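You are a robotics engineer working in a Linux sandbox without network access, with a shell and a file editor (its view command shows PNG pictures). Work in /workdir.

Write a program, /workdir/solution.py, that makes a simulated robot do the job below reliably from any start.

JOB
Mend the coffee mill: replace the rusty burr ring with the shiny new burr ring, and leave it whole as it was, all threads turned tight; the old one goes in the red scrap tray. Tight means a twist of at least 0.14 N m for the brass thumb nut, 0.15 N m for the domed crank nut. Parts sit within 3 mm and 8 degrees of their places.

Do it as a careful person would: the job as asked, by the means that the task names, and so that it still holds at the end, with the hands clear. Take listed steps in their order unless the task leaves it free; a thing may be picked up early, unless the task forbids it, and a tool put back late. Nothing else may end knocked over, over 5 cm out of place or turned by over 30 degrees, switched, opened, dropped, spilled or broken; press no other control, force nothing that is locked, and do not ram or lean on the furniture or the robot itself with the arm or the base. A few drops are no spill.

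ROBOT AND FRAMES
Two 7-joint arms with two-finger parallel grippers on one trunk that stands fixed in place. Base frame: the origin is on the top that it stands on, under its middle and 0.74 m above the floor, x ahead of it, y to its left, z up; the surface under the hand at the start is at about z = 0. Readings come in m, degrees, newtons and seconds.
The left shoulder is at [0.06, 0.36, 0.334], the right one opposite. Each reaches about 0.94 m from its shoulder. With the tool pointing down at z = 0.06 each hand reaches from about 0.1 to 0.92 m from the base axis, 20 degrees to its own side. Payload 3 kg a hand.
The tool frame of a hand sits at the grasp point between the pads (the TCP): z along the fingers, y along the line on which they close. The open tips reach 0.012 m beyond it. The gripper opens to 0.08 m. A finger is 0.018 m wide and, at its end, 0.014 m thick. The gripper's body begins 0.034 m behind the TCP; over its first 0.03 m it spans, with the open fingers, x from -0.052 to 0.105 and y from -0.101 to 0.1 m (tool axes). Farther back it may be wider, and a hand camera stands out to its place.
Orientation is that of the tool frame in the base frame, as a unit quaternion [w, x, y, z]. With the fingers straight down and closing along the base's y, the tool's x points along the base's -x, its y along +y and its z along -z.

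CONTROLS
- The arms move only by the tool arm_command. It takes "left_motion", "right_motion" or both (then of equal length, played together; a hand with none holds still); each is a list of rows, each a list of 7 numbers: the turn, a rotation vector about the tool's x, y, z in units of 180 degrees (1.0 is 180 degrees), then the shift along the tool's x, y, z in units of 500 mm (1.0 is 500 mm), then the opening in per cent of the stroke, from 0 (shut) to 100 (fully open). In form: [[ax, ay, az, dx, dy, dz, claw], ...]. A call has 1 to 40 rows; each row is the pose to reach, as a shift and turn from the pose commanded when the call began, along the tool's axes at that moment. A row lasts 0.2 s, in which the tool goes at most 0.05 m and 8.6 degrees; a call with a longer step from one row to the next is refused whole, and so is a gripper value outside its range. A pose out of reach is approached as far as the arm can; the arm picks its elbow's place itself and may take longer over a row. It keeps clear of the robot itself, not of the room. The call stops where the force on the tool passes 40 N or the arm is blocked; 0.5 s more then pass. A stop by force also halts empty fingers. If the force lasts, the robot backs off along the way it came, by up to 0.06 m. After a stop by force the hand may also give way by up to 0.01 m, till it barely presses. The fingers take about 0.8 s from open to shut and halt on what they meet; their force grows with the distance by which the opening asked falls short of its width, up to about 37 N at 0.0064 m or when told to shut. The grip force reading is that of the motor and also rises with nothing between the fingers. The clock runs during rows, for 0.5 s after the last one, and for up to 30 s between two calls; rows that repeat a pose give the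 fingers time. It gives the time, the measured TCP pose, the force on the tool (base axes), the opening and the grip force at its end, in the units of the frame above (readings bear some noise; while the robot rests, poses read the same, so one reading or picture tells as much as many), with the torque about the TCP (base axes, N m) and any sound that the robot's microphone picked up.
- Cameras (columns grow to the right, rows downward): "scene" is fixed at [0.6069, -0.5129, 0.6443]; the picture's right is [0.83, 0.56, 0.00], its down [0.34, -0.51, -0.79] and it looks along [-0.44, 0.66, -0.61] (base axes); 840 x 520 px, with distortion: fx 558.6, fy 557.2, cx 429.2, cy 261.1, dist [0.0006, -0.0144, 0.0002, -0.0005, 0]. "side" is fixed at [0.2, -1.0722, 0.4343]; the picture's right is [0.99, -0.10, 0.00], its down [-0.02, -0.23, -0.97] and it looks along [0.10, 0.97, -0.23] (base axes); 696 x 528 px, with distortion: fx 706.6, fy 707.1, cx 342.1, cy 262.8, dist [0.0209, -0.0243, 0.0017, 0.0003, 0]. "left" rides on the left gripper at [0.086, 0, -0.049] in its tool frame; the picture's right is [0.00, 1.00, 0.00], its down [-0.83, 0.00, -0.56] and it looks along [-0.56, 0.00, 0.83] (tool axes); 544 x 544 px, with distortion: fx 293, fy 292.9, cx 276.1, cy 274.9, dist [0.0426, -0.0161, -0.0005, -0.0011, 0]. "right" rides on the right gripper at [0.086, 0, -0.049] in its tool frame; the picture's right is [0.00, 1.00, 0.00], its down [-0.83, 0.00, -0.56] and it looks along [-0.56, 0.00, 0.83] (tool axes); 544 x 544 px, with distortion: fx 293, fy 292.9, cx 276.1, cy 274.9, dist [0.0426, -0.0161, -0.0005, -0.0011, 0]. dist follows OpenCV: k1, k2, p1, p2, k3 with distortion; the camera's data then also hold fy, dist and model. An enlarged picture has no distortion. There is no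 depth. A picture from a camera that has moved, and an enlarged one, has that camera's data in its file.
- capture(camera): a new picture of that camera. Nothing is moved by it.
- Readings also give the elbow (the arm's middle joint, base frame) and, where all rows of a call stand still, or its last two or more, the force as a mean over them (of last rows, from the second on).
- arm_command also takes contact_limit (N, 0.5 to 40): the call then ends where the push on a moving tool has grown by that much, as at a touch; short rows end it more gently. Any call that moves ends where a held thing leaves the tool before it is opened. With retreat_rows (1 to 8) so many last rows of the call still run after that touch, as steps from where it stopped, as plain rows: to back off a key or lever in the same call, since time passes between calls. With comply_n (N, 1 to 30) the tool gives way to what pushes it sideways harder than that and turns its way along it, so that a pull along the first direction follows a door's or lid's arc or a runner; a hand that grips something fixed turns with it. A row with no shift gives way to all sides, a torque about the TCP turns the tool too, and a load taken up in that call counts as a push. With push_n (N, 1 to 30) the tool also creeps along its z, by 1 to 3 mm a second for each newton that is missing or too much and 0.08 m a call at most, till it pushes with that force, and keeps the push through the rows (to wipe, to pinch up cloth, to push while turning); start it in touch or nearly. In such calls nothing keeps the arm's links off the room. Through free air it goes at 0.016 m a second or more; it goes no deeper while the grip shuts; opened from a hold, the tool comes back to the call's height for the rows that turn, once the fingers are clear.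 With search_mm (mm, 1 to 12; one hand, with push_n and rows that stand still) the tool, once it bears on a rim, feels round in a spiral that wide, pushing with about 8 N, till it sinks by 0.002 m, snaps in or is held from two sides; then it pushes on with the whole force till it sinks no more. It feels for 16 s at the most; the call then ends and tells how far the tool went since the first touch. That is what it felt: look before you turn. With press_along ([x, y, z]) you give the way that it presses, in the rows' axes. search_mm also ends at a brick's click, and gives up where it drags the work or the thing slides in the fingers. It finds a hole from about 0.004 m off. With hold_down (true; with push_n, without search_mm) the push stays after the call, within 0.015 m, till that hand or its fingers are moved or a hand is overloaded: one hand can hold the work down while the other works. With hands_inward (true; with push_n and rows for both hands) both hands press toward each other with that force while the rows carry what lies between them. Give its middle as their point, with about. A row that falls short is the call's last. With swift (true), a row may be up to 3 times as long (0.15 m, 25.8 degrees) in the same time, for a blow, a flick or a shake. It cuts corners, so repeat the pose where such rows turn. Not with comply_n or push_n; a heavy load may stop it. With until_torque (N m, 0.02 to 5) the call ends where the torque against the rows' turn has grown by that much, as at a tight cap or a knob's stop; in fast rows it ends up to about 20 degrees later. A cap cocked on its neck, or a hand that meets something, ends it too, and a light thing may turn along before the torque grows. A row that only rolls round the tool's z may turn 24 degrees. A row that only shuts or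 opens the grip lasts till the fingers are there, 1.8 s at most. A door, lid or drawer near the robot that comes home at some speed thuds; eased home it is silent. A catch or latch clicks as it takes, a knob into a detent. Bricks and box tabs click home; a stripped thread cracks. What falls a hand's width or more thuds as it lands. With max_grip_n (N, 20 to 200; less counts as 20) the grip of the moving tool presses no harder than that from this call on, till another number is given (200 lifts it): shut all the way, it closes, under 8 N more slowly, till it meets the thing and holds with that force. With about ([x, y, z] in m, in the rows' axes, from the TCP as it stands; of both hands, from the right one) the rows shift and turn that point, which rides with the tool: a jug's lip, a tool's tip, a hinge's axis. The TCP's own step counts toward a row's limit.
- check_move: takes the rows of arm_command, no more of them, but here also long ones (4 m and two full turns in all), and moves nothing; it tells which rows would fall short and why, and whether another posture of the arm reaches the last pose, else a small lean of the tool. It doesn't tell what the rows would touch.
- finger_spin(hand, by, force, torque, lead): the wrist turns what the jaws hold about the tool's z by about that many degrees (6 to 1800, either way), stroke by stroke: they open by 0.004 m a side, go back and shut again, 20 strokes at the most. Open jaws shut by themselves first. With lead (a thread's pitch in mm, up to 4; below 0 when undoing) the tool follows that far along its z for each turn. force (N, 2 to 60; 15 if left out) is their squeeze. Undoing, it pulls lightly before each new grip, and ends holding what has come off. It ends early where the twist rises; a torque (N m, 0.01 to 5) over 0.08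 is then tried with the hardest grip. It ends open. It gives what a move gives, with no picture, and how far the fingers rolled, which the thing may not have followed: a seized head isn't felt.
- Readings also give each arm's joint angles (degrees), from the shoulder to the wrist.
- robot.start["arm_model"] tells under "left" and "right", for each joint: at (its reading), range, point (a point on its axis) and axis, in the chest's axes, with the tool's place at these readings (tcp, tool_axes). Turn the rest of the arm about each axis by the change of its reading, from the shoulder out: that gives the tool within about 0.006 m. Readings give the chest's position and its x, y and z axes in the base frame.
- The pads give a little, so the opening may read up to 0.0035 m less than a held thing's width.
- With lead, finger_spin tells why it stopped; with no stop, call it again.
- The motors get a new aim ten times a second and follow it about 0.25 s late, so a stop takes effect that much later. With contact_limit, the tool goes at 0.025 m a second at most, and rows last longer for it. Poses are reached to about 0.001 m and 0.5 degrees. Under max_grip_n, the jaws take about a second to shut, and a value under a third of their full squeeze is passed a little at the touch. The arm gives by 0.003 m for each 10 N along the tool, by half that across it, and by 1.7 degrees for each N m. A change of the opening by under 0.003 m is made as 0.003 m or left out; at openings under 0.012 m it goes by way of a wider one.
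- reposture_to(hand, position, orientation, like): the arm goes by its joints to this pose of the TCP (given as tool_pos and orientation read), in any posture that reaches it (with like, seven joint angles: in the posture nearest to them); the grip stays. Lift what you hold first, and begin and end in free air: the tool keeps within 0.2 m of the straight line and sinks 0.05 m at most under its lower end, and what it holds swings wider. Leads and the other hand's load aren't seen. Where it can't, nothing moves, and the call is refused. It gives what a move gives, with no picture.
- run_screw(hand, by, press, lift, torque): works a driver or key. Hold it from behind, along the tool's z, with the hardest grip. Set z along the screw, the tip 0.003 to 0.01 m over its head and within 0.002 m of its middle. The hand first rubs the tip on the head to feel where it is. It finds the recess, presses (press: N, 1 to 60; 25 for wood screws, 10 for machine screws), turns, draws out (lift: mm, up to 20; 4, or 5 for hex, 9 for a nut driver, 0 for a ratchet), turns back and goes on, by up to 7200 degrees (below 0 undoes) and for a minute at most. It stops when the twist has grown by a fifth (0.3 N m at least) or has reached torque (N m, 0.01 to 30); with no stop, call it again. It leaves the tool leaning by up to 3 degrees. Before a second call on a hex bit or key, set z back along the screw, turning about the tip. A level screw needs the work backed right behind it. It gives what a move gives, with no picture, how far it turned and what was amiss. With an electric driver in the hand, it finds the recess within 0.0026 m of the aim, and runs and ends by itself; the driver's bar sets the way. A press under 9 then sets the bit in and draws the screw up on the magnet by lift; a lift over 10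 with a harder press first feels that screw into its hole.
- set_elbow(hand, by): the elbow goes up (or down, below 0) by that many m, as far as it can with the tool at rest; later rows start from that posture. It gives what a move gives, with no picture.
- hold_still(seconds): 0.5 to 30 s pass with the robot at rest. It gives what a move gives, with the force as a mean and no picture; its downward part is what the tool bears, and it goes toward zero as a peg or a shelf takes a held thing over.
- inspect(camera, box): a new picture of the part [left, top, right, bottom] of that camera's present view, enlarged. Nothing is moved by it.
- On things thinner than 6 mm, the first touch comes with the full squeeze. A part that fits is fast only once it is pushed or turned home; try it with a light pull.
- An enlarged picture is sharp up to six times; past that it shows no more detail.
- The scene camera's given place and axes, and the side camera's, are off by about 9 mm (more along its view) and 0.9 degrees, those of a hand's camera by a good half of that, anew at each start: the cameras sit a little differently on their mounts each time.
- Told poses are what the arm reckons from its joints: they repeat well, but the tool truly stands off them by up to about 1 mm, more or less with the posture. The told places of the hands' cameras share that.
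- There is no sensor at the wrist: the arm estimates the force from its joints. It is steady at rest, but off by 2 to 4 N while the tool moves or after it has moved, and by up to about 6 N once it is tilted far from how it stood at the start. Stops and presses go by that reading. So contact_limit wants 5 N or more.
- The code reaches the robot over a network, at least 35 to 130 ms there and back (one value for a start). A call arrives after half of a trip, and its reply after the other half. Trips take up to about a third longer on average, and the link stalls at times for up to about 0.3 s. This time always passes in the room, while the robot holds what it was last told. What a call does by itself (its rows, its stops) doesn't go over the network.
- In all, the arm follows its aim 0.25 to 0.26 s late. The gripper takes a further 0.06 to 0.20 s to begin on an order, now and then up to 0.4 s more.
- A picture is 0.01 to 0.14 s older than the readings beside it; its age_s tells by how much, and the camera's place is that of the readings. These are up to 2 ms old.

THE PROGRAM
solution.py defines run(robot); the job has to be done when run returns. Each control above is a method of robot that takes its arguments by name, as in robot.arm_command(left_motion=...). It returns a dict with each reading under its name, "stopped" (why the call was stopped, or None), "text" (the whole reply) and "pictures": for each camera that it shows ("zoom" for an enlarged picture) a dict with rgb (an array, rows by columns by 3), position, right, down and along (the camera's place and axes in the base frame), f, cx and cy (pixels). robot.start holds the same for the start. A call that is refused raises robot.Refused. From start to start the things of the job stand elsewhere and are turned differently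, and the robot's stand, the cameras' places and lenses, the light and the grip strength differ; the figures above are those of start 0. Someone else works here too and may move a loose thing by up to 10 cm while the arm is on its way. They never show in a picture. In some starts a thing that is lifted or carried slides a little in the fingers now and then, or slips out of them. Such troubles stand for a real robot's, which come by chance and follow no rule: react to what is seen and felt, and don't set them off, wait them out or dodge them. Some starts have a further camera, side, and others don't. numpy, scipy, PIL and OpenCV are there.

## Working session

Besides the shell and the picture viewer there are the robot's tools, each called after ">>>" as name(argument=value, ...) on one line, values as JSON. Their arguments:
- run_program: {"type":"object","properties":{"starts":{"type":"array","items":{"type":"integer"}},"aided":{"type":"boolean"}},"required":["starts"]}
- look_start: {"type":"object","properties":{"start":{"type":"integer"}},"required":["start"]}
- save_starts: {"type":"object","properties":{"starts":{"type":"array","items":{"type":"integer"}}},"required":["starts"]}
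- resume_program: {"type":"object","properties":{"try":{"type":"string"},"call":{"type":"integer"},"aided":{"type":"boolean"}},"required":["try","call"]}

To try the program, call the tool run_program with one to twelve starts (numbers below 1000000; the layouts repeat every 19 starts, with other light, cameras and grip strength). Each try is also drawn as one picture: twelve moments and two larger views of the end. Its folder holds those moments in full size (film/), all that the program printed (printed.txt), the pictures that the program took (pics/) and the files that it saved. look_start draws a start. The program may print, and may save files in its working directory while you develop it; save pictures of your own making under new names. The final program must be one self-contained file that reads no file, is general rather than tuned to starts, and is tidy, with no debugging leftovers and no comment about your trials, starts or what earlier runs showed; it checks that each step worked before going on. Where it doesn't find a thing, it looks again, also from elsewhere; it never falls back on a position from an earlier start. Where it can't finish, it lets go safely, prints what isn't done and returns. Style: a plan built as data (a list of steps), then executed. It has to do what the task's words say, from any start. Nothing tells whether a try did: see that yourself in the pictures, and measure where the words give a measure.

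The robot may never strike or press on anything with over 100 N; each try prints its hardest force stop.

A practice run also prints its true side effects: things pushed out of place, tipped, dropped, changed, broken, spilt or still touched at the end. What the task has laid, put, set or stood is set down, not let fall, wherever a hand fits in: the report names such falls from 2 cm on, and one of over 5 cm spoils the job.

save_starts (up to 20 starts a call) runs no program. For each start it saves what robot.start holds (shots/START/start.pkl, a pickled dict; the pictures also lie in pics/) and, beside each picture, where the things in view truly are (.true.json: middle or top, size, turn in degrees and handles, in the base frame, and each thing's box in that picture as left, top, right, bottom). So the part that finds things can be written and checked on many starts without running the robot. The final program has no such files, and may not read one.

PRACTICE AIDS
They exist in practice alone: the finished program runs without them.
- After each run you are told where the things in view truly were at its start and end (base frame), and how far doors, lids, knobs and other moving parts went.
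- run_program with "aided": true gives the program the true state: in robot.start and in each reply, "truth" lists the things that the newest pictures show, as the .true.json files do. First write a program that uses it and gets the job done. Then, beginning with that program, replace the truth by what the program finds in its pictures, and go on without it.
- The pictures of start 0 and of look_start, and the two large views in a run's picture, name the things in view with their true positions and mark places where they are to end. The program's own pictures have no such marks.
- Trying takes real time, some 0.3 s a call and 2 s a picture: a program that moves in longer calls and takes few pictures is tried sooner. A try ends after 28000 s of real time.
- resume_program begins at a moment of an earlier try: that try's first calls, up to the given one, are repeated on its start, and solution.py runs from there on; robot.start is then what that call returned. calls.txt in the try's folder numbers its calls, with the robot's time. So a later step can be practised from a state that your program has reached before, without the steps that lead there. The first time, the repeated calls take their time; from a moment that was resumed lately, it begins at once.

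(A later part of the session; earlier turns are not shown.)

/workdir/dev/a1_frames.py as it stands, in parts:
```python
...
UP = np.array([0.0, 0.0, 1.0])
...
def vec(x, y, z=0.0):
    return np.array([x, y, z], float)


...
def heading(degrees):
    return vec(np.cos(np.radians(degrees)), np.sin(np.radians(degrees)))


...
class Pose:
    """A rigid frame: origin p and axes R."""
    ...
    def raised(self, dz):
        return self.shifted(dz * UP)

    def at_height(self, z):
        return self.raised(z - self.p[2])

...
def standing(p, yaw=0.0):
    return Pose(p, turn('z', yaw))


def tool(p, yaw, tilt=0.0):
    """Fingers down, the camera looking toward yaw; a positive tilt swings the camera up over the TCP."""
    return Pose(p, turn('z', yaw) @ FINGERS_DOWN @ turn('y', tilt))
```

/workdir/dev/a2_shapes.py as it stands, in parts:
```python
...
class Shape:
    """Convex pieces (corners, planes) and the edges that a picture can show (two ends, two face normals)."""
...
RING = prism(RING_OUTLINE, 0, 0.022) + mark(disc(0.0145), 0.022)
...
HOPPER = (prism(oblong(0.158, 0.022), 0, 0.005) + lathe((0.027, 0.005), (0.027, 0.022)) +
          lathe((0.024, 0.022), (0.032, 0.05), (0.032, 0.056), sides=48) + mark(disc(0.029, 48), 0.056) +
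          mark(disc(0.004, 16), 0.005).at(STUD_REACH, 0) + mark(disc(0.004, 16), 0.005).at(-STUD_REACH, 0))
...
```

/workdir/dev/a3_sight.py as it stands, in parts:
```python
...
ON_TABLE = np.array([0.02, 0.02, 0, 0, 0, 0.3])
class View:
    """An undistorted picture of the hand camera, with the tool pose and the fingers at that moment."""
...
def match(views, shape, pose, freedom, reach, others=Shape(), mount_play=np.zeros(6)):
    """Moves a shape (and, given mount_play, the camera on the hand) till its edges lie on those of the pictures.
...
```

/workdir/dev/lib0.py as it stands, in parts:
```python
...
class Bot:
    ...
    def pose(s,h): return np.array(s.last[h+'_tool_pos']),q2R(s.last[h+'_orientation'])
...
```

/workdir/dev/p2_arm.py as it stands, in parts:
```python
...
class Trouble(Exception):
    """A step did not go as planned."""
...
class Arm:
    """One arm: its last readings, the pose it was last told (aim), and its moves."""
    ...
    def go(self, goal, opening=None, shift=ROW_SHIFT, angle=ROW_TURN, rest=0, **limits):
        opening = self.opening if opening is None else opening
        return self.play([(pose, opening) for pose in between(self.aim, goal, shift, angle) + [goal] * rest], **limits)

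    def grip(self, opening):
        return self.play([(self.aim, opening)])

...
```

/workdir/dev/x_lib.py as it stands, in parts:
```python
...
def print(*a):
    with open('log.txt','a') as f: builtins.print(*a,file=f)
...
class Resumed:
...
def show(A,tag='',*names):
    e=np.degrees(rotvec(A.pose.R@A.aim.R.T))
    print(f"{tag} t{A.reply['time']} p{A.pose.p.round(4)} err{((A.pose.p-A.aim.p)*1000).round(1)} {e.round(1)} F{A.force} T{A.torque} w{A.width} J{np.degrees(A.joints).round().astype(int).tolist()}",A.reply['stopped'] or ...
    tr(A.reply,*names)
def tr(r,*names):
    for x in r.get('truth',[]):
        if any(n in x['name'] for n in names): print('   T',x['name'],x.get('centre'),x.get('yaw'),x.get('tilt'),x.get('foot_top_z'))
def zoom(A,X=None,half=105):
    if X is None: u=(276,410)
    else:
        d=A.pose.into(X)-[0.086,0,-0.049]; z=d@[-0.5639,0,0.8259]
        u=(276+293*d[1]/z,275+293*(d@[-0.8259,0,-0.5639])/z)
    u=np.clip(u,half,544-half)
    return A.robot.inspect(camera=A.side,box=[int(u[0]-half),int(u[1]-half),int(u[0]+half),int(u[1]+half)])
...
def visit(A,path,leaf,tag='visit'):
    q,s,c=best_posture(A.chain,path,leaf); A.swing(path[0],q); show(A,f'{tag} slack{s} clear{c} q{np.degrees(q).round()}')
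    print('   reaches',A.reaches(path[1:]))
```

View /workdir/start0/pics/000_scene.png

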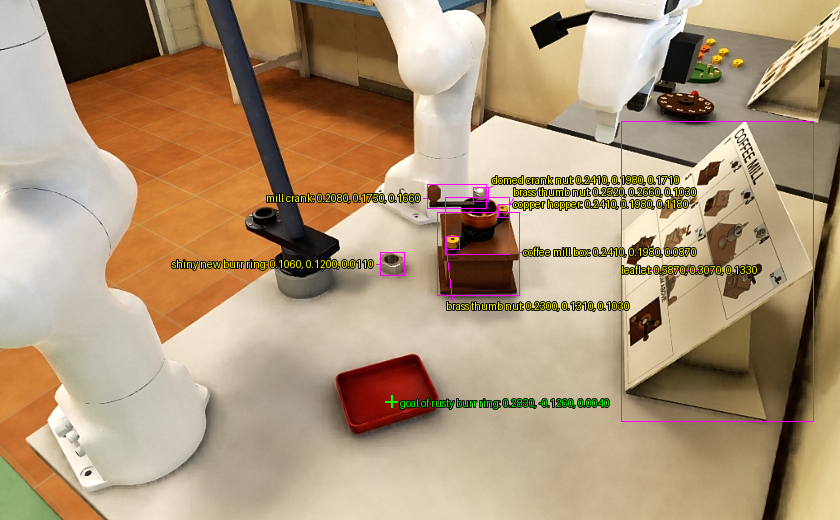

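```bash
cd /workdir; cat solution.py | sed -n '/^def main/,$p'; ls runs/015_start3 runs/015_start3/pics; cat runs/015_start3/calls.txt | tail -40 | cut -c1-150; cat runs/015_start3/log.txt | cut -c1-260; cat shots/3/pics/000_scene.true.json | head -c 5000
```

```text
def main(robot):
    A=Arm(robot,'right'); L=Arm(robot,'left'); far=standing(vec(2,0),-90)
    for j1 in (-125,-160):
        q=np.radians([[j1,25,0,60,0,95,0]]); p,R,_,_=L.chain.forward(q); L.swing(Pose(p[0],R[0]),q[0]); show(L,'left')
        g=tool((0.3,0.1,0.3),100); A.swing(g,best_posture(A.chain,[g],far)[0]); A.grip(0.03)
        for name,o,bs,r0,r1 in (('left',vec(0.06,0.36),(-75,-50,-25,0),0.3,0.08),('mast',vec(0,0),(70,35,0),0.25,0.03))[:2 if j1==-125 else 1]:
          for b in bs:
            for z in (0.115,0.17,0.23):
                out=[]
                for yaw in (40,85,130,175):
                    path=[tool(o+r0*heading(b)+z*UP,yaw)]+[tool(o+r1*heading(b)+z*UP,yaw)]
                    t=robot.check_move(**A.rows([(p,0.03) for p in path]))['text']
                    m=re.search(r'row (\d): ([^;]*); short by ([\d.]+) m',t)
                    out.append(f"{r1+float(m.group(3)):.3f}{'' if m.group(1)=='2' else '!'}{m.group(2)[-4:]}" if m else t[:30])
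                print(name,b,z,out)
    robot.capture(camera='scene')
runs/015_start3:
calls.txt
film
film.png
pics
printed.txt
solution.py

runs/015_start3/pics:
145_scene.json
145_scene.png
150_zoom.json
150_zoom.png
152_zoom.json
152_zoom.png
154_zoom.json
154_zoom.png
156_zoom.json
156_zoom.png
159_zoom.json
159_zoom.png
164_right.json
164_right.png
169_zoom.json
169_zoom.png
173_zoom.json
173_zoom.png
177_zoom.json
177_zoom.png
179_zoom.json
179_zoom.png
181_zoom.json
181_zoom.png
187_zoom.json
187_zoom.png
189_zoom.json
189_zoom.png
191_zoom.json
191_zoom.png
199_zoom.json
199_zoom.png
201_zoom.json
201_zoom.png
123 364.1 s inspect
124 365.0 s arm_command
125 368.5 s reposture_to
126 368.6 s check_move
127 368.6 s capture
128 370.2 s arm_command
129 372.4 s arm_command
130 373.3 s arm_command
131 374.3 s arm_command
132 374.3 s inspect
133 375.8 s arm_command
134 378.9 s reposture_to
135 378.9 s check_move
136 379.0 s inspect
137 381.0 s reposture_to
138 381.0 s check_move
139 382.4 s arm_command
140 382.5 s inspect
141 383.7 s arm_command
142 383.8 s inspect
143 384.9 s arm_command
144 385.0 s inspect
145 386.7 s arm_command
146 388.7 s reposture_to
147 388.7 s check_move
148 389.6 s arm_command
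149 389.7 s inspect
150 391.1 s arm_command
151 391.2 s inspect
152 392.6 s arm_command
153 392.6 s inspect
154 397.0 s arm_command
155 401.2 s arm_command
156 405.4 s arm_command
157 409.6 s arm_command
158 413.6 s arm_command
159 415.1 s arm_command
160 415.2 s inspect
161 416.6 s arm_command
162 416.6 s inspect
{"time_s": 0.0, "things": [{"name": "coffee mill box", "centre": [0.275, 0.17, 0.087], "size": [0.136, 0.136, 0.174], "yaw": -64.0, "tilt": 0, "foot_top_z": [0.0, 0.174], "box": [303, 198, 399, 298]}, {"name": "grounds drawer", "centre": [0.26, 0.163, 0.031], "size": [0.082, 0.118, 0.037], "yaw": -64.0, "tilt": 0, "foot_top_z": [0.013, 0.05], "box": [348, 259, 385, 286]}, {"name": "shiny new burr ring", "centre": [0.262, -0.001, 0.011], "size": [0.046, 0.036, 0.022], "yaw": 11.0, "tilt": 0, "foot_top_z": [0.0, 0.022], "box": [428, 236, 449, 260]}, {"name": "copper hopper", "centre": [0.275, 0.17, 0.118], "size": [0.158, 0.064, 0.056], "yaw": -19.0, "tilt": 0, "foot_top_z": [0.09, 0.146], "box": [328, 203, 365, 280]}, {"name": "mill crank", "centre": [0.292, 0.134, 0.166], "size": [0.101, 0.024, 0.037], "yaw": -64.0, "tilt": 0, "foot_top_z": [0.147, 0.184], "box": [341, 196, 388, 236]}, {"name": "brass thumb nut", "centre": [0.339, 0.148, 0.103], "size": [0.022, 0.022, 0.016], "yaw": -64.0, "tilt": 0, "foot_top_z": [0.095, 0.111], "box": [351, 198, 362, 212]}, {"name": "brass thumb nut", "centre": [0.211, 0.192, 0.103], "size": [0.022, 0.022, 0.016], "yaw": -64.0, "tilt": 0, "foot_top_z": [0.095, 0.111], "box": [333, 265, 346, 278]}, {"name": "domed crank nut", "centre": [0.275, 0.17, 0.171], "size": [0.024, 0.024, 0.019], "yaw": -64.0, "tilt": 0, "foot_top_z": [0.161, 0.18], "box": [337, 219, 351, 234]}, {"name": "rusty burr ring", "centre": [0.275, 0.17, 0.093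], "size": [0.046, 0.036, 0.022], "yaw": -64.0, "tilt": 0, "foot_top_z": [0.082, 0.104], "box": [340, 231, 356, 241]}, {"name": "scrap", "top": [0.176, -0.197, 0.004], "size": [0.124, 0.094], "yaw": -63.0}, {"name": "leaflet", "centre": [0.49, 0.045, 0.133], "size": [0.42, 0.193, 0.265], "yaw": -92.0, "tilt": 0, "foot_top_z": [0.0, 0.265], "box": [276, 49, 511, 201]}]}cat: runs/015_start3/log.txt: No such file or directory
```

```bash
cd /workdir; sed -n '/^def main/,$p' runs/015_start3/solution.py; sed -n '/^def run/,$p' runs/015_start3/solution.py | tail -60; cat runs/015_start3/printed.txt | cut -c1-250; sed -n '105,165p' runs/015_start3/calls.txt | tr '\n' ';'
```

```text
def run(robot):
    robot=Resumed(robot); A=Arm(robot,'right'); leaf=standing(vec(0.49,0.045),-92)@Pose((0,-0.0965,0))
    c=vec(0.2745,0.171); y=-64
    G=lambda c,y,z: tool(c+z*UP+0.006*heading(y),y,45)
    A.go(A.aim.at_height(0.3))
    visit(A,[G(c,y,z) for z in (0.24,0.16,0.106)],leaf); A.grip(0.05); zoom(A,c+0.1*UP,130)
    A.go(G(c,y,0.15),shift=0.02); show(A,'mid','box'); zoom(A,c+0.1*UP,150)
    A.go(G(c,y,0.106),shift=0.006); show(A,'down','box','rusty'); zoom(A,None,120)
    A.grip(0); show(A,'grip','box','rusty'); zoom(A,None,120)
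    A.go(G(c,y,0.12),shift=0.002); show(A,'lift','box','rusty')
    A.go(G(c,y,0.21),shift=0.01); show(A,'lift','box','rusty'); zoom(A,None,120)
    A.go(G(c,y,0.26))
    t=vec(0.176,-0.197)
    visit(A,[G(t,27,z) for z in (0.24,0.12,0.028)],leaf); robot.capture(camera='right')
    A.go(G(t,27,0.04)); A.go(G(t,27,0.0285),shift=0.0015); show(A,'tray','rusty','tray'); A.grip(0.05); show(A,'open','rusty','tray')
    A.go(G(t,27,0.1)); zoom(A,t,150); A.go(G(t,27,0.24))
    visit(A,[G(c,y,z) for z in (0.24,0.16,0.106)],leaf); zoom(A,c+0.09*UP,130)
    n=vec(0.262,-0.001)
    visit(A,[G(n,11,z) for z in (0.24,0.12,0.024)],leaf); A.go(G(n,11,0.08)); zoom(A,n+0.02*UP,90)
    A.go(G(n,11,0.024),shift=0.01); show(A,'down','new'); zoom(A,None,120); A.grip(0); show(A,'grip','new'); zoom(A,None,120)
    A.go(G(n,11,0.24)); show(A,'up','new')
    visit(A,[G(c,y,z) for z in (0.24,0.16,0.106)],leaf); A.go(G(c,y,0.205)); show(A,'above','new','box'); zoom(A,None,120)
    A.go(G(c,y,0.15),shift=0.01); show(A,'on spindle','new','box'); zoom(A,None,120)
    A.go(G(c,y,0.122),shift=0.005); show(A,'near','new','box'); zoom(A,None,120)
    for z in (0.116,0.112,0.109,0.106,0.104):
        A.go(G(c,y,z),shift=0.001,rest=2); show(A,f'z{z}','new','box')
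    A.grip(0.05); show(A,'open','new','box'); zoom(A,None,120)
    A.go(G(c,y,0.24),shift=0.02); show(A,'away','new','box'); zoom(A,c+0.1*UP,130)
visit slack41 clear85 q[ 66.   5.  -4. 133.  74.  36.  66.] t353.0 p[0.277  0.166  0.2399] err[-0.1  0.4 -0.1] [-0.  -0.  -0.1] F[-1.5 -1.7  4.7] T[-0.35 -0.25 -0.21] w0.0798 J[66, 5, -3, 133, 74, 36, 66]  
   reaches True
mid t355.8 p[0.2776 0.1657 0.1501] err[0.5 0.1 0.1] [ 0.   0.1 -0.1] F[ 0.6 -3.   2.4] T[-0.11 -0.1  -0.11] w0.0498 J[64, 17, -1, 130, 88, 35, 50]  right 
   T coffee mill box [0.274, 0.171, 0.087] -64.0 0 [0.0, 0.174]
down t358.1 p[0.2773 0.1658 0.1067] err[0.2 0.2 0.7] [ 0.   0.1 -0.1] F[ 0.5 -1.7  2.3] T[-0.22 -0.15 -0.16] w0.0498 J[66, 23, -3, 128, 94, 35, 44]  right 
   T coffee mill box [0.274, 0.171, 0.087] -64.0 0 [0.0, 0.174]
   T rusty burr ring [0.275, 0.171, 0.093] -64.0 0 [0.082, 0.104]
grip t359.6 p[0.2771 0.1656 0.106 ] err[-0. -0.  0.] [ 0.   0.1 -0.1] F[ 0.1 -1.5  2. ] T[-0.18 -0.14 -0.11] w0.0358 J[66, 23, -3, 128, 94, 35, 43]  right 
   T coffee mill box [0.274, 0.171, 0.087] -64.0 0 [0.0, 0.174]
   T rusty burr ring [0.274, 0.171, 0.093] -64.0 0 [0.082, 0.104]
lift t361.6 p[0.2772 0.1653 0.12  ] err[ 0.1 -0.3  0. ] [-0.  -0.  -0.1] F[ 1.8 -2.8 -1.5] T[ 0.2   0.01 -0.29] w0.0358 J[66, 21, -3, 129, 92, 35, 46]  right 
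   T coffee mill box [0.274, 0.171, 0.087] -64.0 0 [0.0, 0.174]
   T rusty burr ring [0.274, 0.171, 0.107] -64.0 0 [0.096, 0.118]
lift t364.0 p[0.2769 0.1654 0.2101] err[-0.2 -0.2  0.1] [-0.  -0.  -0.1] F[-1.3 -1.7  0.8] T[-0.22 -0.28 -0.37] w0.0358 J[66, 9, -3, 132, 79, 36, 61]  right 
   T coffee mill box [0.274, 0.171, 0.087] -64.0 0 [0.0, 0.174]
   T rusty burr ring [0.274, 0.171, 0.197] -64.0 0 [0.186, 0.208]
visit slack14 clear63 q[-16. -44.  59. 156.  30. 102. -16.] t368.5 p[ 0.1811 -0.1938  0.2399] err[-0.2  0.5 -0.1] [ 0.2 -0.  -0. ] F[1.7 0.7 0.2] T[-0.22  0.13 -0.24] w0.0358 J[-15, -43, 58, 156, 30, 102, -16]  
   reaches True
tray t372.4 p[ 0.1813 -0.1945  0.029 ] err[-0.  -0.2  0.5] [ 0.3  0.  -0.1] F[ 1.6 -1.7  0.7] T[-0.03  0.08 -0.15] w0.0358 J[-67, -35, 124, 156, 50, 67, -23]  right 
   T rusty burr ring [0.176, -0.197, 0.016] 27.0 0 [0.005, 0.027]
   T red scrap tray [0.176, -0.197, 0.011] -63.0 0 [0.0, 0.022]
open t373.3 p[ 0.1813 -0.1946  0.029 ] err[-0.  -0.3  0.5] [ 0.3  0.  -0.1] F[ 1.6 -1.6  1.9] T[-0.02  0.08 -0.16] w0.0498 J[-67, -35, 124, 156, 50, 67, -23]  right 
   T rusty burr ring [0.176, -0.197, 0.015] 27.0 0 [0.004, 0.026]
   T red scrap tray [0.176, -0.197, 0.011] -63.0 0 [0.0, 0.022]
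visit slack41 clear85 q[ 66.   5.  -4. 133.  74.  36.  66.] t378.9 p[0.2772 0.1654 0.24  ] err[ 0.1 -0.2  0. ] [-0.2 -0.   0.3] F[-0.1 -1.1  1.9] T[-0.32 -0.31 -0.05] w0.0498 J[66, 5, -4, 132, 74, 37, 66]  
   reaches True
visit slack46 clear23 q[ 52.   6.  -4. 126.  26.  87.  26.] t381.0 p[0.2685 0.0004 0.2404] err[0.6 0.3 0.4] [-0.1  0.1 -0. ] F[ 2.1 -2.8  1.8] T[-0.07  0.07 -0.53] w0.0498 J[56, 6, -8, 126, 26, 87, 26]  
   reaches True
down t383.7 p[ 2.687e-01 -1.000e-04  6.350e-02] err[0. 0. 0.] [0. 0. 0.] F[-1.  -2.6  2. ] T[ 0.01 -0.28 -0.28] w0.0498 J[50, 27, -1, 127, 30, 67, 16] stopped in row 4 (right hand): the force on the tool passed its limit at 40 N (the readings are fro
   T shiny new burr ring [0.262, -0.001, 0.011] 11.0 0 [0.0, 0.022]
grip t384.9 p[ 2.687e-01 -1.000e-04  6.340e-02] err[ 0.   0.  -0.1] [-0.1 -0.   0. ] F[-1.  -2.6  2. ] T[ 0.   -0.29 -0.27] w0.0 J[50, 27, -1, 127, 30, 67, 16]  right 
   T shiny new burr ring [0.262, -0.001, 0.011] 11.0 0 [0.0, 0.022]
up t386.7 p[0.2683 0.     0.2406] err[ 0.4 -0.1  0.6] [0.1 0.  0.1] F[ 0.4 -2.   2. ] T[-0.03 -0.09 -0.32] w0.0 J[49, 6, -1, 126, 25, 87, 26]  right 
   T shiny new burr ring [0.262, -0.001, 0.011] 11.0 0 [0.0, 0.022]
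visit slack41 clear85 q[ 66.   5.  -4. 133.  74.  36.  66.] t388.7 p[0.2768 0.1658 0.2396] err[-0.3  0.2 -0.4] [0.2 0.1 0. ] F[-1.8 -4.4  2.7] T[-0.16 -0.5  -0.35] w0.0 J[65, 5, -3, 133, 75, 36, 66]  
   reaches True
above t389.6 p[0.2776 0.1659 0.2054] err[0.5 0.3 0.4] [0.2 0.  0.2] F[-1.2 -0.8  2.8] T[-0.51 -0.22 -0.16] w0.0 J[65, 10, -2, 132, 80, 36, 59]  right 
   T coffee mill box [0.274, 0.171, 0.087] -64.0 0 [0.0, 0.174]
   T shiny new burr ring [0.262, -0.001, 0.011] 11.0 0 [0.0, 0.022]
on spindle t391.1 p[0.2798 0.1645 0.1844] err[0. 0. 0.] [0. 0. 0.] F[-0.5 -4.2  4.3] T[-0.13 -0.19 -0.29] w0.0 J[64, 12, -2, 132, 83, 36, 55] stopped in row 5 (right hand): the force on the tool passed its limit at 40 N (the readings are from after t
   T coffee mill box [0.274, 0.171, 0.087] -64.0 0 [0.0, 0.174]
   T shiny new burr ring [0.262, -0.001, 0.011] 11.0 0 [0.0, 0.022]
near t392.6 p[0.2814 0.1632 0.1828] err[0. 0. 0.] [0. 0. 0.] F[-0.6 -5.9  4.9] T[-0.09 -0.18 -0.27] w0.0001 J[64, 12, -1, 132, 84, 36, 54] stopped in row 4 (right hand): the force on the tool passed its limit at 40 N (the readings are from after the 
   T coffee mill box [0.274, 0.171, 0.087] -64.0 0 [0.0, 0.174]
   T shiny new burr ring [0.262, -0.001, 0.011] 11.0 0 [0.0, 0.022]
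z0.116 t397.0 p[0.2837 0.162  0.1805] err[0. 0. 0.] [0. 0. 0.] F[-0.9 -5.4  4.9] T[-0.11 -0.12 -0.21] w0.0001 J[63, 13, -1, 132, 86, 37, 52] stopped in row 19 (right hand): the force on the tool passed its limit at 40 N (the readings are from after t
   T coffee mill box [0.274, 0.171, 0.087] -64.0 0 [0.0, 0.174]
   T shiny new burr ring [0.262, -0.001, 0.011] 11.0 0 [0.0, 0.022]
z0.112 t401.2 p[0.2842 0.1621 0.1803] err[0. 0. 0.] [0. 0. 0.] F[ 0.4 -4.7  4. ] T[-0.11 -0.13 -0.27] w0.0001 J[62, 13, -1, 132, 86, 37, 51] stopped in row 19 (right hand): the force on the tool passed its limit at 41 N (the readings are from after t
   T coffee mill box [0.274, 0.171, 0.087] -64.0 0 [0.0, 0.174]
   T shiny new burr ring [0.262, -0.001, 0.011] 11.0 0 [0.0, 0.022]
z0.109 t405.4 p[0.2845 0.1623 0.1802] err[0. 0. 0.] [0. 0. 0.] F[-1.2 -3.   3.1] T[-0.13 -0.28 -0.17] w0.0001 J[61, 13, 0, 132, 87, 38, 50] stopped in row 19 (right hand): the force on the tool passed its limit at 41 N (the readings are from after th
   T coffee mill box [0.274, 0.171, 0.087] -64.0 0 [0.0, 0.174]
   T shiny new burr ring [0.262, -0.001, 0.011] 11.0 0 [0.0, 0.022]
z0.106 t409.6 p[0.285  0.1624 0.18  ] err[0. 0. 0.] [0. 0. 0.] F[-1.3 -4.5  5.4] T[-0.09 -0.14 -0.33] w0.0001 J[61, 13, 0, 132, 88, 38, 49] stopped in row 19 (right hand): the force on the tool passed its limit at 43 N (the readings are from after th
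   T coffee mill box [0.274, 0.171, 0.087] -64.0 0 [0.0, 0.174]
   T shiny new burr ring [0.262, -0.001, 0.011] 11.0 0 [0.0, 0.022]
z0.104 t413.6 p[0.2858 0.1622 0.1797] err[0. 0. 0.] [0. 0. 0.] F[-1.3 -7.   6.5] T[ 0.02 -0.32 -0.43] w0.0001 J[60, 13, 0, 131, 88, 38, 48] stopped in row 18 (right hand): the force on the tool passed its limit at 41 N (the readings are from after th
   T coffee mill box [0.274, 0.171, 0.087] -64.0 0 [0.0, 0.174]
   T shiny new burr ring [0.262, -0.001, 0.011] 11.0 0 [0.0, 0.022]
open t415.1 p[0.2856 0.1626 0.1795] err[-0.2  0.4 -0.2] [ 0.  -0.1 -0.1] F[-2.5 -3.7  3.8] T[-0.17 -0.38 -0.47] w0.0503 J[60, 13, 0, 131, 88, 38, 48]  right 
   T coffee mill box [0.274, 0.171, 0.087] -64.0 0 [0.0, 0.174]
   T shiny new burr ring [0.262, -0.001, 0.011] 11.0 0 [0.0, 0.022]
away t416.6 p[0.2759 0.166  0.2401] err[-1.2  0.4  0.1] [-0.  -0.2 -0.1] F[-2.4 -2.6  2.1] T[ 0.04 -0.28 -0.34] w0.0503 J[62, 5, 1, 133, 74, 36, 66]  right 
   T coffee mill box [0.274, 0.171, 0.087] -64.0 0 [0.0, 0.174]
   T shiny new burr ring [0.262, -0.001, 0.011] 11.0 0 [0.0, 0.022]
105 347.5 s arm_command;106 347.6 s inspect;107 349.5 s arm_command;108 349.6 s inspect;109 349.6 s capture;110 350.4 s arm_command;111 353.0 s reposture_to;112 353.0 s check_move;113 354.2 s arm_command;114 354.3 s inspect;115 355.8 s arm_command;116 355.9 s inspect;117 358.1 s arm_command;118 358.1 s inspect;119 359.6 s arm_command;120 359.6 s inspect;121 361.6 s arm_command;122 364.0 s arm_command;123 364.1 s inspect;124 365.0 s arm_command;125 368.5 s reposture_to;126 368.6 s check_move;127 368.6 s capture;128 370.2 s arm_command;129 372.4 s arm_command;130 373.3 s arm_command;131 374.3 s arm_command;132 374.3 s inspect;133 375.8 s arm_command;134 378.9 s reposture_to;135 378.9 s check_move;136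 379.0 s inspect;137 381.0 s reposture_to;138 381.0 s check_move;139 382.4 s arm_command;140 382.5 s inspect;141 383.7 s arm_command;142 383.8 s inspect;143 384.9 s arm_command;144 385.0 s inspect;145 386.7 s arm_command;146 388.7 s reposture_to;147 388.7 s check_move;148 389.6 s arm_command;149 389.7 s inspect;150 391.1 s arm_command;151 391.2 s inspect;152 392.6 s arm_command;153 392.6 s inspect;154 397.0 s arm_command;155 401.2 s arm_command;156 405.4 s arm_command;157 409.6 s arm_command;158 413.6 s arm_command;159 415.1 s arm_command;160 415.2 s inspect;161 416.6 s arm_command;162 416.6 s inspect;
```

View /workdir/runs/015_start3/film.png

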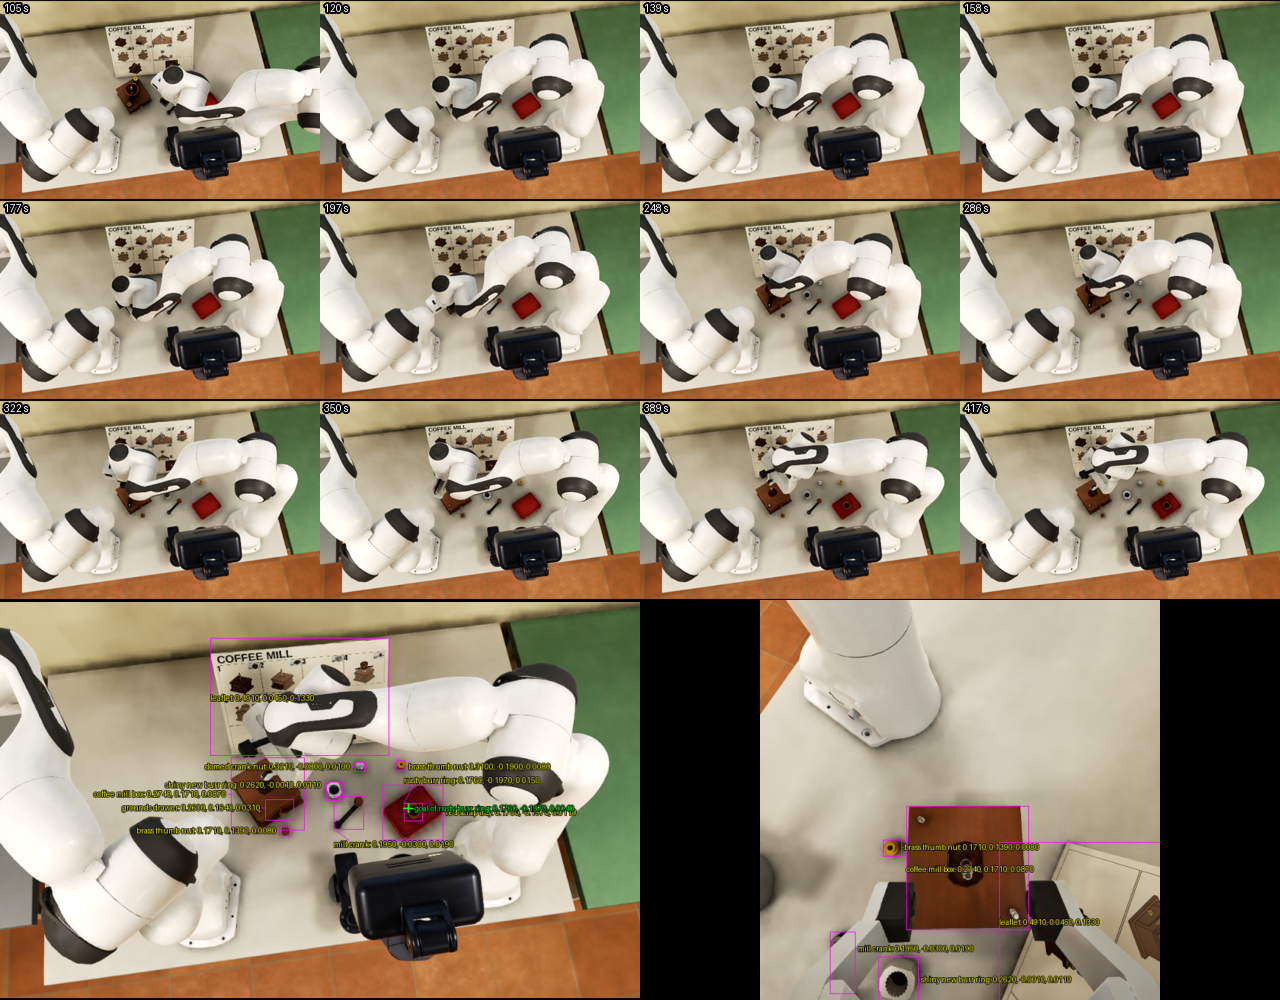

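```bash
cd /workdir; cat /tmp/c3.py; python3 -c "
exec(open('dev/vlib.py').read())
print(pickle.load(open('/tmp/m3.pkl','rb')))
"; sed -n '/def strokes/,/^def [a-z]*(/p' dev/lib0.py | head -60; nproc; free -g
```

```text
exec(open('/workdir/dev/vlib.py').read())
Z=sorted(glob.glob('/workdir/runs/015_start3/pics/*zoom.png'))
V=[png_view(f'/workdir/runs/014_start3/pics/{n}_zoom.png',0.08) for n in (138,140,142)]+[png_view(f,0.05) for f in Z[:2]]
M=BOX+RING.at(0,0,0.082)
fs=finger_shape
for v in V: v.fingers=v.fingers.plain()
P=standing(vec(0.2745,0.171),-64)
for r in (0.01,0.003,0.002):
    P,s=match(V,M,P,ON_TABLE,r,mount_play=MOUNT_PLAY); print(P.p,P.yaw,s,mdesc(V[0].mount))
pickle.dump((V[0].mount.p,V[0].mount.R,P.p,P.R),open('/tmp/m3.pkl','wb'))
mt=V[0].mount
W=[png_view(Z[3],0.0358,mt),png_view(Z[6],0.05,mt),png_view(Z[7],0.05,mt),png_view(Z[9],0.0,mt)]
sheet([overlay(V[0],[M.placed(P)],1.29)[:700,:700],overlay(V[4],[M.placed(P),fs(0.05).placed(V[4].tool)],1.29)[:700,:700],
 ortho(W[0],P.raised(0.104),0.03),ortho(W[1],P.raised(0.09),0.03),ortho(W[2],standing(vec(0.262,-0.001,0.022),11),0.03),ortho(W[3],W[3].tool@Pose((0.009,0,0),turn('y',90)),0.03)],3)
(array([ 0.08794068, -0.00361721, -0.04700645]), array([[-0.00458927, -0.82279115, -0.56832532],
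       [ 0.99995528, -0.00847517,  0.00419519],
       [-0.00826842, -0.56828065,  0.82279325]]), array([0.27456416, 0.17116716, 0.        ]), array([[ 0.4394826,  0.8982511,  0.       ],
       [-0.8982511,  0.4394826,  0.       ],
       [ 0.       ,  0.       ,  1.       ]]))
def strokes(n,deg,shut,opened,pitch=0.001,z0=0.0,a0=0.0,last_hold=False):
    """rows for n strokes of deg (positive tightens), starting open at the stroke's start"""
    rows=[];k=int(np.ceil(abs(deg)/23.9)); z=z0
    row=lambda a,z,c:[0,0,a/180,0,0,z/0.5,c]
    for s in range(n):
        rows.append(row(a0,z,shut))
        dz=deg/360*pitch
        for i in range(1,k+1): rows.append(row(a0+deg*i/k,z+dz*i/k,shut))
        z+=dz
        rows.append(row(a0+deg,z,shut))
        if last_hold and s==n-1: break
        rows.append(row(a0+deg,z,opened))
        for i in range(1,k+1): rows.append(row(a0+deg*(k-i)/k,z,opened))
        rows.append(row(a0,z,opened))
    return rows
def proj(p,X):
    def strokes(s,n,deg,ws,wo,back=True,pitch=0.001,**k):
        """deg>0 loosens (yaw grows)"""
        pts=[];p=s.p.copy();y=s.yaw;a,o=ws/0.0008,wo/0.0008
        for i in range(n):
            q=p+[0,0,deg/360*pitch]
            pts+=[(p,y,a)]+s.line(p,y,q,y+deg,a,ang=23.9)+[(q,y+deg,a)]
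            if back or i<n-1: pts+=[(q,y+deg,o)]+s.line(q,y+deg,q,y,o,ang=23.9)
            p=q
        return s.play(pts,'strokes',**k)
    def spin(s,**k):
        s.last=s.r.finger_spin(hand=s.h,**k); s.sync(); s.claw=s.last[s.h+'_gripper_width']/0.0008; s.show('spin'); print(extra(s.last))
    def zoom(s,X=None,half=105):
        if X is None: u=(276,410)
        else:
            p,R=s.meas(); d=R.T@(np.array(X)-p)-[0.086,0,-0.049]; z=d@[-0.5639,0,0.8259]
            u=(276+293*d[1]/z,275+293*(d@[-0.8259,0,-0.5639])/z)
        u=np.clip(u,half,544-half)
        return s.r.inspect(camera=s.h,box=[int(u[0]-half),int(u[1]-half),int(u[0]+half),int(u[1]+half)])
def fixed_zoom(robot,cam,X,half):
    S=robot.capture(camera=cam)['pictures'][cam]; u=proj(S,X); H_,W_=S['rgb'].shape[:2]; hy=half*H_/W_
    return robot.inspect(camera=cam,box=[int(u[0]-half),int(u[1]-hy),int(u[0]+half),int(u[1]+hy)])
class Kin:
    def __init__(s,start,h):
        m=start['arm_model'][h]; s.at=np.radians(m['at']); s.rng=np.radians(m['range'])
        C=np.array(start['chest axes']).T; o=np.array(start['chest position'])
        s.pt=np.array(m['point'])@C.T+o; s.ax=np.array(m['axis'])@C.T; s.ax/=np.linalg.norm(s.ax,axis=1)[:,None]
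        s.tcp=C@m['tcp']+o; s.Rt=C@np.array(m['tool_axes']).T
    def fk(s,q):
        R=np.eye(3);t=np.zeros(3);P=[];A=[]
        for i in range(7):
            P.append(R@s.pt[i]+t);A.append(R@s.ax[i])
            Ri=Rot.from_rotvec(s.ax[i]*(q[i]-s.at[i])).as_matrix()
            t=t+R@(s.pt[i]-Ri@s.pt[i]); R=R@Ri
        return R@s.tcp+t,R@s.Rt,np.array(P),np.array(A)
    def ik(s,p,R,q0,j3=None,it=100):
        q=np.array(q0,float)
        if j3 is not None: q[2]=j3
        for _ in range(it):
            x,Rx_,P,A=s.fk(q); e=np.r_[p-x,0.3*Rot.from_matrix(R@Rx_.T).as_rotvec()]
            if np.linalg.norm(e)<1e-4: return q
            J=np.r_[np.cross(A,x-P).T,0.3*A.T]
            if j3 is not None: J[:,2]=0
            d=J.T@np.linalg.solve(J@J.T+1e-4*np.eye(6),e); d*=min(1,0.3/np.abs(d).max())
            q=np.clip(q+d,s.rng[:,0],s.rng[:,1])
2
               total        used        free      shared  buff/cache   available
Mem:               3           0           3           0           0           3
Swap:              0           0           0
```

```bash
cd /workdir; cat > dev/mkx.sh <<'E'
#!/bin/bash
# experiment build: mkx.sh main.py
cd /workdir; (cat dev/a1_frames.py dev/a2_shapes.py dev/a3_sight.py; sed -n '/^class Chain/,$p' dev/p1_geom.py; cat dev/p2_arm.py dev/x_lib.py dev/x_s3.py "$1") > solution.py; python3 -m py_compile solution.py
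E
chmod +x dev/mkx.sh
cat > dev/x_s3.py <<'E'

MT=Pose([0.08794068,-0.00361721,-0.04700645],[[-0.00458927,-0.82279115,-0.56832532],[0.99995528,-0.00847517,0.00419519],[-0.00826842,-0.56828065,0.82279325]])
leaf=standing(vec(0.49,0.045),-92)@Pose((0,-0.0965,0))
c=vec(0.2745,0.1712); Y=-64
def look(A,X=None,half=105):
    r=zoom(A,X,half); tr(r,'box'); return View(r['pictures']['zoom'],A.width,MT)
def must(ok,A,tag='',*n):
    if not ok: show(A,'STOP '+tag,*n); raise Trouble(tag)
def locate(A,shape,pose,half=90,others=Shape(),fr=ON_TABLE,reach=0.004):
    A.go(A.aim,rest=1); v=look(A,pose.p+0.01*UP,half); P,s=match([v],shape,pose,fr,reach,others); print('   fit',P.p.round(4),round(P.yaw,1),round(P.tilt,1),round(s,2)); return P
def up_visit(A,path,tag='visit'):
    must(A.go(A.aim.at_height(max(A.aim.p[2],0.26))),A,'up'); visit(A,path,leaf,tag)
E
cat > /tmp/x1.py <<'E'
def main(robot):
    robot=Resumed(robot); A=Arm(robot,'right')
    G=lambda c,y,z: tool(c*[1,1,0]+z*UP+0.006*heading(y),y,45)
    n=vec(0.262,-0.001)
    up_visit(A,[tool(n+z*UP,86) for z in (0.26,0.12,0.016)]); A.grip(0.056)
    must(A.go(tool(n+0.07*UP,86)),A); P=locate(A,RING,standing(n,11))
    must(A.go(tool(P.p+0.016*UP,86),shift=0.01),A); A.grip(0); show(A,'grip','new'); look(A)
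    m=vec(0.28,-0.04)
    must(A.go(A.aim.raised(0.02)),A); must(A.go(tool(m+0.036*UP,86)),A); must(A.go(tool(m+0.0165*UP,86),shift=0.003),A); A.grip(0.054); show(A,'set','new')
    up_visit(A,[G(m,11,z) for z in (0.24,0.12,0.024)]); A.grip(0.05)
    must(A.go(G(m,11,0.07)),A); P=locate(A,RING,standing(m,11))
    must(A.go(G(P.p,P.yaw,0.024),shift=0.01),A); show(A,'down','new'); A.grip(0); show(A,'grip','new'); look(A,None,120)
    up_visit(A,[G(c,Y,z) for z in (0.24,0.16,0.106)]); A.go(G(c,Y,0.205)); show(A,'above','new','box'); look(A,None,120)
    must(A.go(G(c,Y,0.15),shift=0.01),A); show(A,'on spindle','new','box'); look(A,None,120)
    must(A.go(G(c,Y,0.122),shift=0.005),A); show(A,'near','new','box'); look(A,None,120)
    for z in (0.116,0.112,0.109,0.107,0.106,0.105):
        must(A.go(G(c,Y,z),shift=0.001,rest=2),A); show(A,f'z{z}','new','box')
    A.grip(0.05); show(A,'open','new','box'); look(A,None,120)
    A.go(G(c,Y,0.24),shift=0.02); show(A,'away','new','box'); look(A,c+0.1*UP,130)
    h=vec(0.45,-0.33)
    up_visit(A,[tool(h+z*UP,-140+180) for z in (0.26,0.15,0.055)]); A.grip(0.08); A.go(A.aim.at_height(0.15)); tr(robot.capture(camera='right'),'hopper')
    P=locate(A,HOPPER,standing(h,-140),150,reach=0.008)
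E
dev/mkx.sh /tmp/x1.py; grep -n hopper -i runs/014_start3/solution.py | head; sed -n '/^def run/,$p' runs/014_start3/solution.py | tail -42
```

```text
171:    repo(H,K,[*p,0.25],yaw); H.go([*p,z+0.01]); H.go([*p,z],step=0.0015); tr(H.last,'thumb','hopper')
185:    H.go(w=0); tr(H.last,'box','hopper')
186:    H.dz(0.02,step=0.002); tr(H.last,'box','hopper')
187:    H.go([*H.p[:2],0.28],step=0.01); tr(H.last,'box','hopper'); robot.capture(camera='right')
188:    repo(H,K,[0.45,-0.33,0.28],40); H.go([0.45,-0.33,0.065]); H.go([0.45,-0.33,0.0555],step=0.0015); tr(H.last,'hopper'); H.go(w=0.08); H.dz(0.08); robot.capture(camera='right'); H.dz(0.12)
def run(robot):
    H=Hand(robot,'right'); H.yaw=135; H.sync(); K=kin('right')
    c=np.array([0.275,0.170,0]); B=c+Rz(161)@[0.068,0,0]
    unscrew(H,B,161)
    park(H,K,[0.14,0.11],120,0.0200); H.go(w=0.04); H.dz(0.04); H.zoom([0.14,0.11,0.01],70); H.go([0.14,0.11,0.25])
    robot.capture(camera='right'); r=robot.capture(camera='scene')
    n=find(r,'thumb',c-Rz(161)@[0.068,0,0]); A=np.array([*n['centre'][:2],0]); print(A)
    unscrew(H,A,161)
    park(H,K,[0.31,-0.19],60,0.0200); H.go(w=0.04); H.dz(0.04); H.zoom([0.31,-0.19,0.01],70); H.go([0.31,-0.19,0.25])
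    r=robot.capture(camera='scene'); tr(r,'')
    n=find(r,'box'); c=np.array([*n['centre'][:2],0]); y=n['yaw']+225
    H.go(c+[0,0,0.25],y,w=0.08); H.zoom(c+[0,0,0.1],130)
    H.go(c+[0,0,0.145],step=0.015); fix(H,c+[0,0,0.145]); H.zoom(c+[0,0,0.12],200)
    H.go(w=0); tr(H.last,'box','hopper')
    H.dz(0.02,step=0.002); tr(H.last,'box','hopper')
    H.go([*H.p[:2],0.28],step=0.01); tr(H.last,'box','hopper'); robot.capture(camera='right')
    repo(H,K,[0.45,-0.33,0.28],40); H.go([0.45,-0.33,0.065]); H.go([0.45,-0.33,0.0555],step=0.0015); tr(H.last,'hopper'); H.go(w=0.08); H.dz(0.08); robot.capture(camera='right'); H.dz(0.12)
    for y in (161,116,60):
        H.go(c+[0,0,0.26],y); H.zoom(c+[0,0,0.1],110)
    r=robot.capture(camera='scene'); tr(r,'')
```

>>> resume_program(try="015_start3", call=136, aided=true)

```text
start 3: the program ran to its end; ended at 435 s after 51 calls; force stops 0; side effects: none; picture: runs/019_start3/film.png
truly, at the start (base frame, m): coffee mill box middle [0.275, 0.17, 0.087], turned -64.0 degrees; grounds drawer middle [0.26, 0.163, 0.031], turned -64.0 degrees; shiny new burr ring middle [0.262, -0.001, 0.011], turned 11.0 degrees; copper hopper middle [0.275, 0.17, 0.118], turned -19.0 degrees; mill crank middle [0.292, 0.134, 0.166], turned -64.0 degrees; brass thumb nut middle [0.339, 0.148, 0.103], turned -64.0 degrees; brass thumb nut middle [0.211, 0.192, 0.103], turned -64.0 degrees; domed crank nut middle [0.275, 0.17, 0.171], turned -64.0 degrees; rusty burr ring middle [0.275, 0.17, 0.093], turned -64.0 degrees; scrap top [0.176, -0.197, 0.004], turned -63.0 degrees; leaflet middle [0.49, 0.045, 0.133], turned -92.0 degrees
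truly, at the end (base frame, m): coffee mill box middle [0.274, 0.171, 0.087], turned -64.0 degrees; grounds drawer middle [0.26, 0.164, 0.031], turned -64.0 degrees; shiny new burr ring middle [0.274, 0.172, 0.093], turned -64.0 degrees; copper hopper middle [0.45, -0.33, 0.028], turned -140.0 degrees; mill crank middle [0.195, -0.03, 0.019], turned -51.0 degrees; brass thumb nut middle [0.31, -0.19, 0.008], turned -137.0 degrees; brass thumb nut middle [0.171, 0.139, 0.008], turned -29.0 degrees; domed crank nut middle [0.321, -0.08, 0.01], turned 17.0 degrees; rusty burr ring middle [0.176, -0.197, 0.015], turned 27.0 degrees; scrap top [0.176, -0.197, 0.004], turned -63.0 degrees; red scrap tray middle [0.176, -0.197, 0.011], turned -63.0 degrees; leaflet middle [0.492, 0.045, 0.133], turned -92.0 degrees
```

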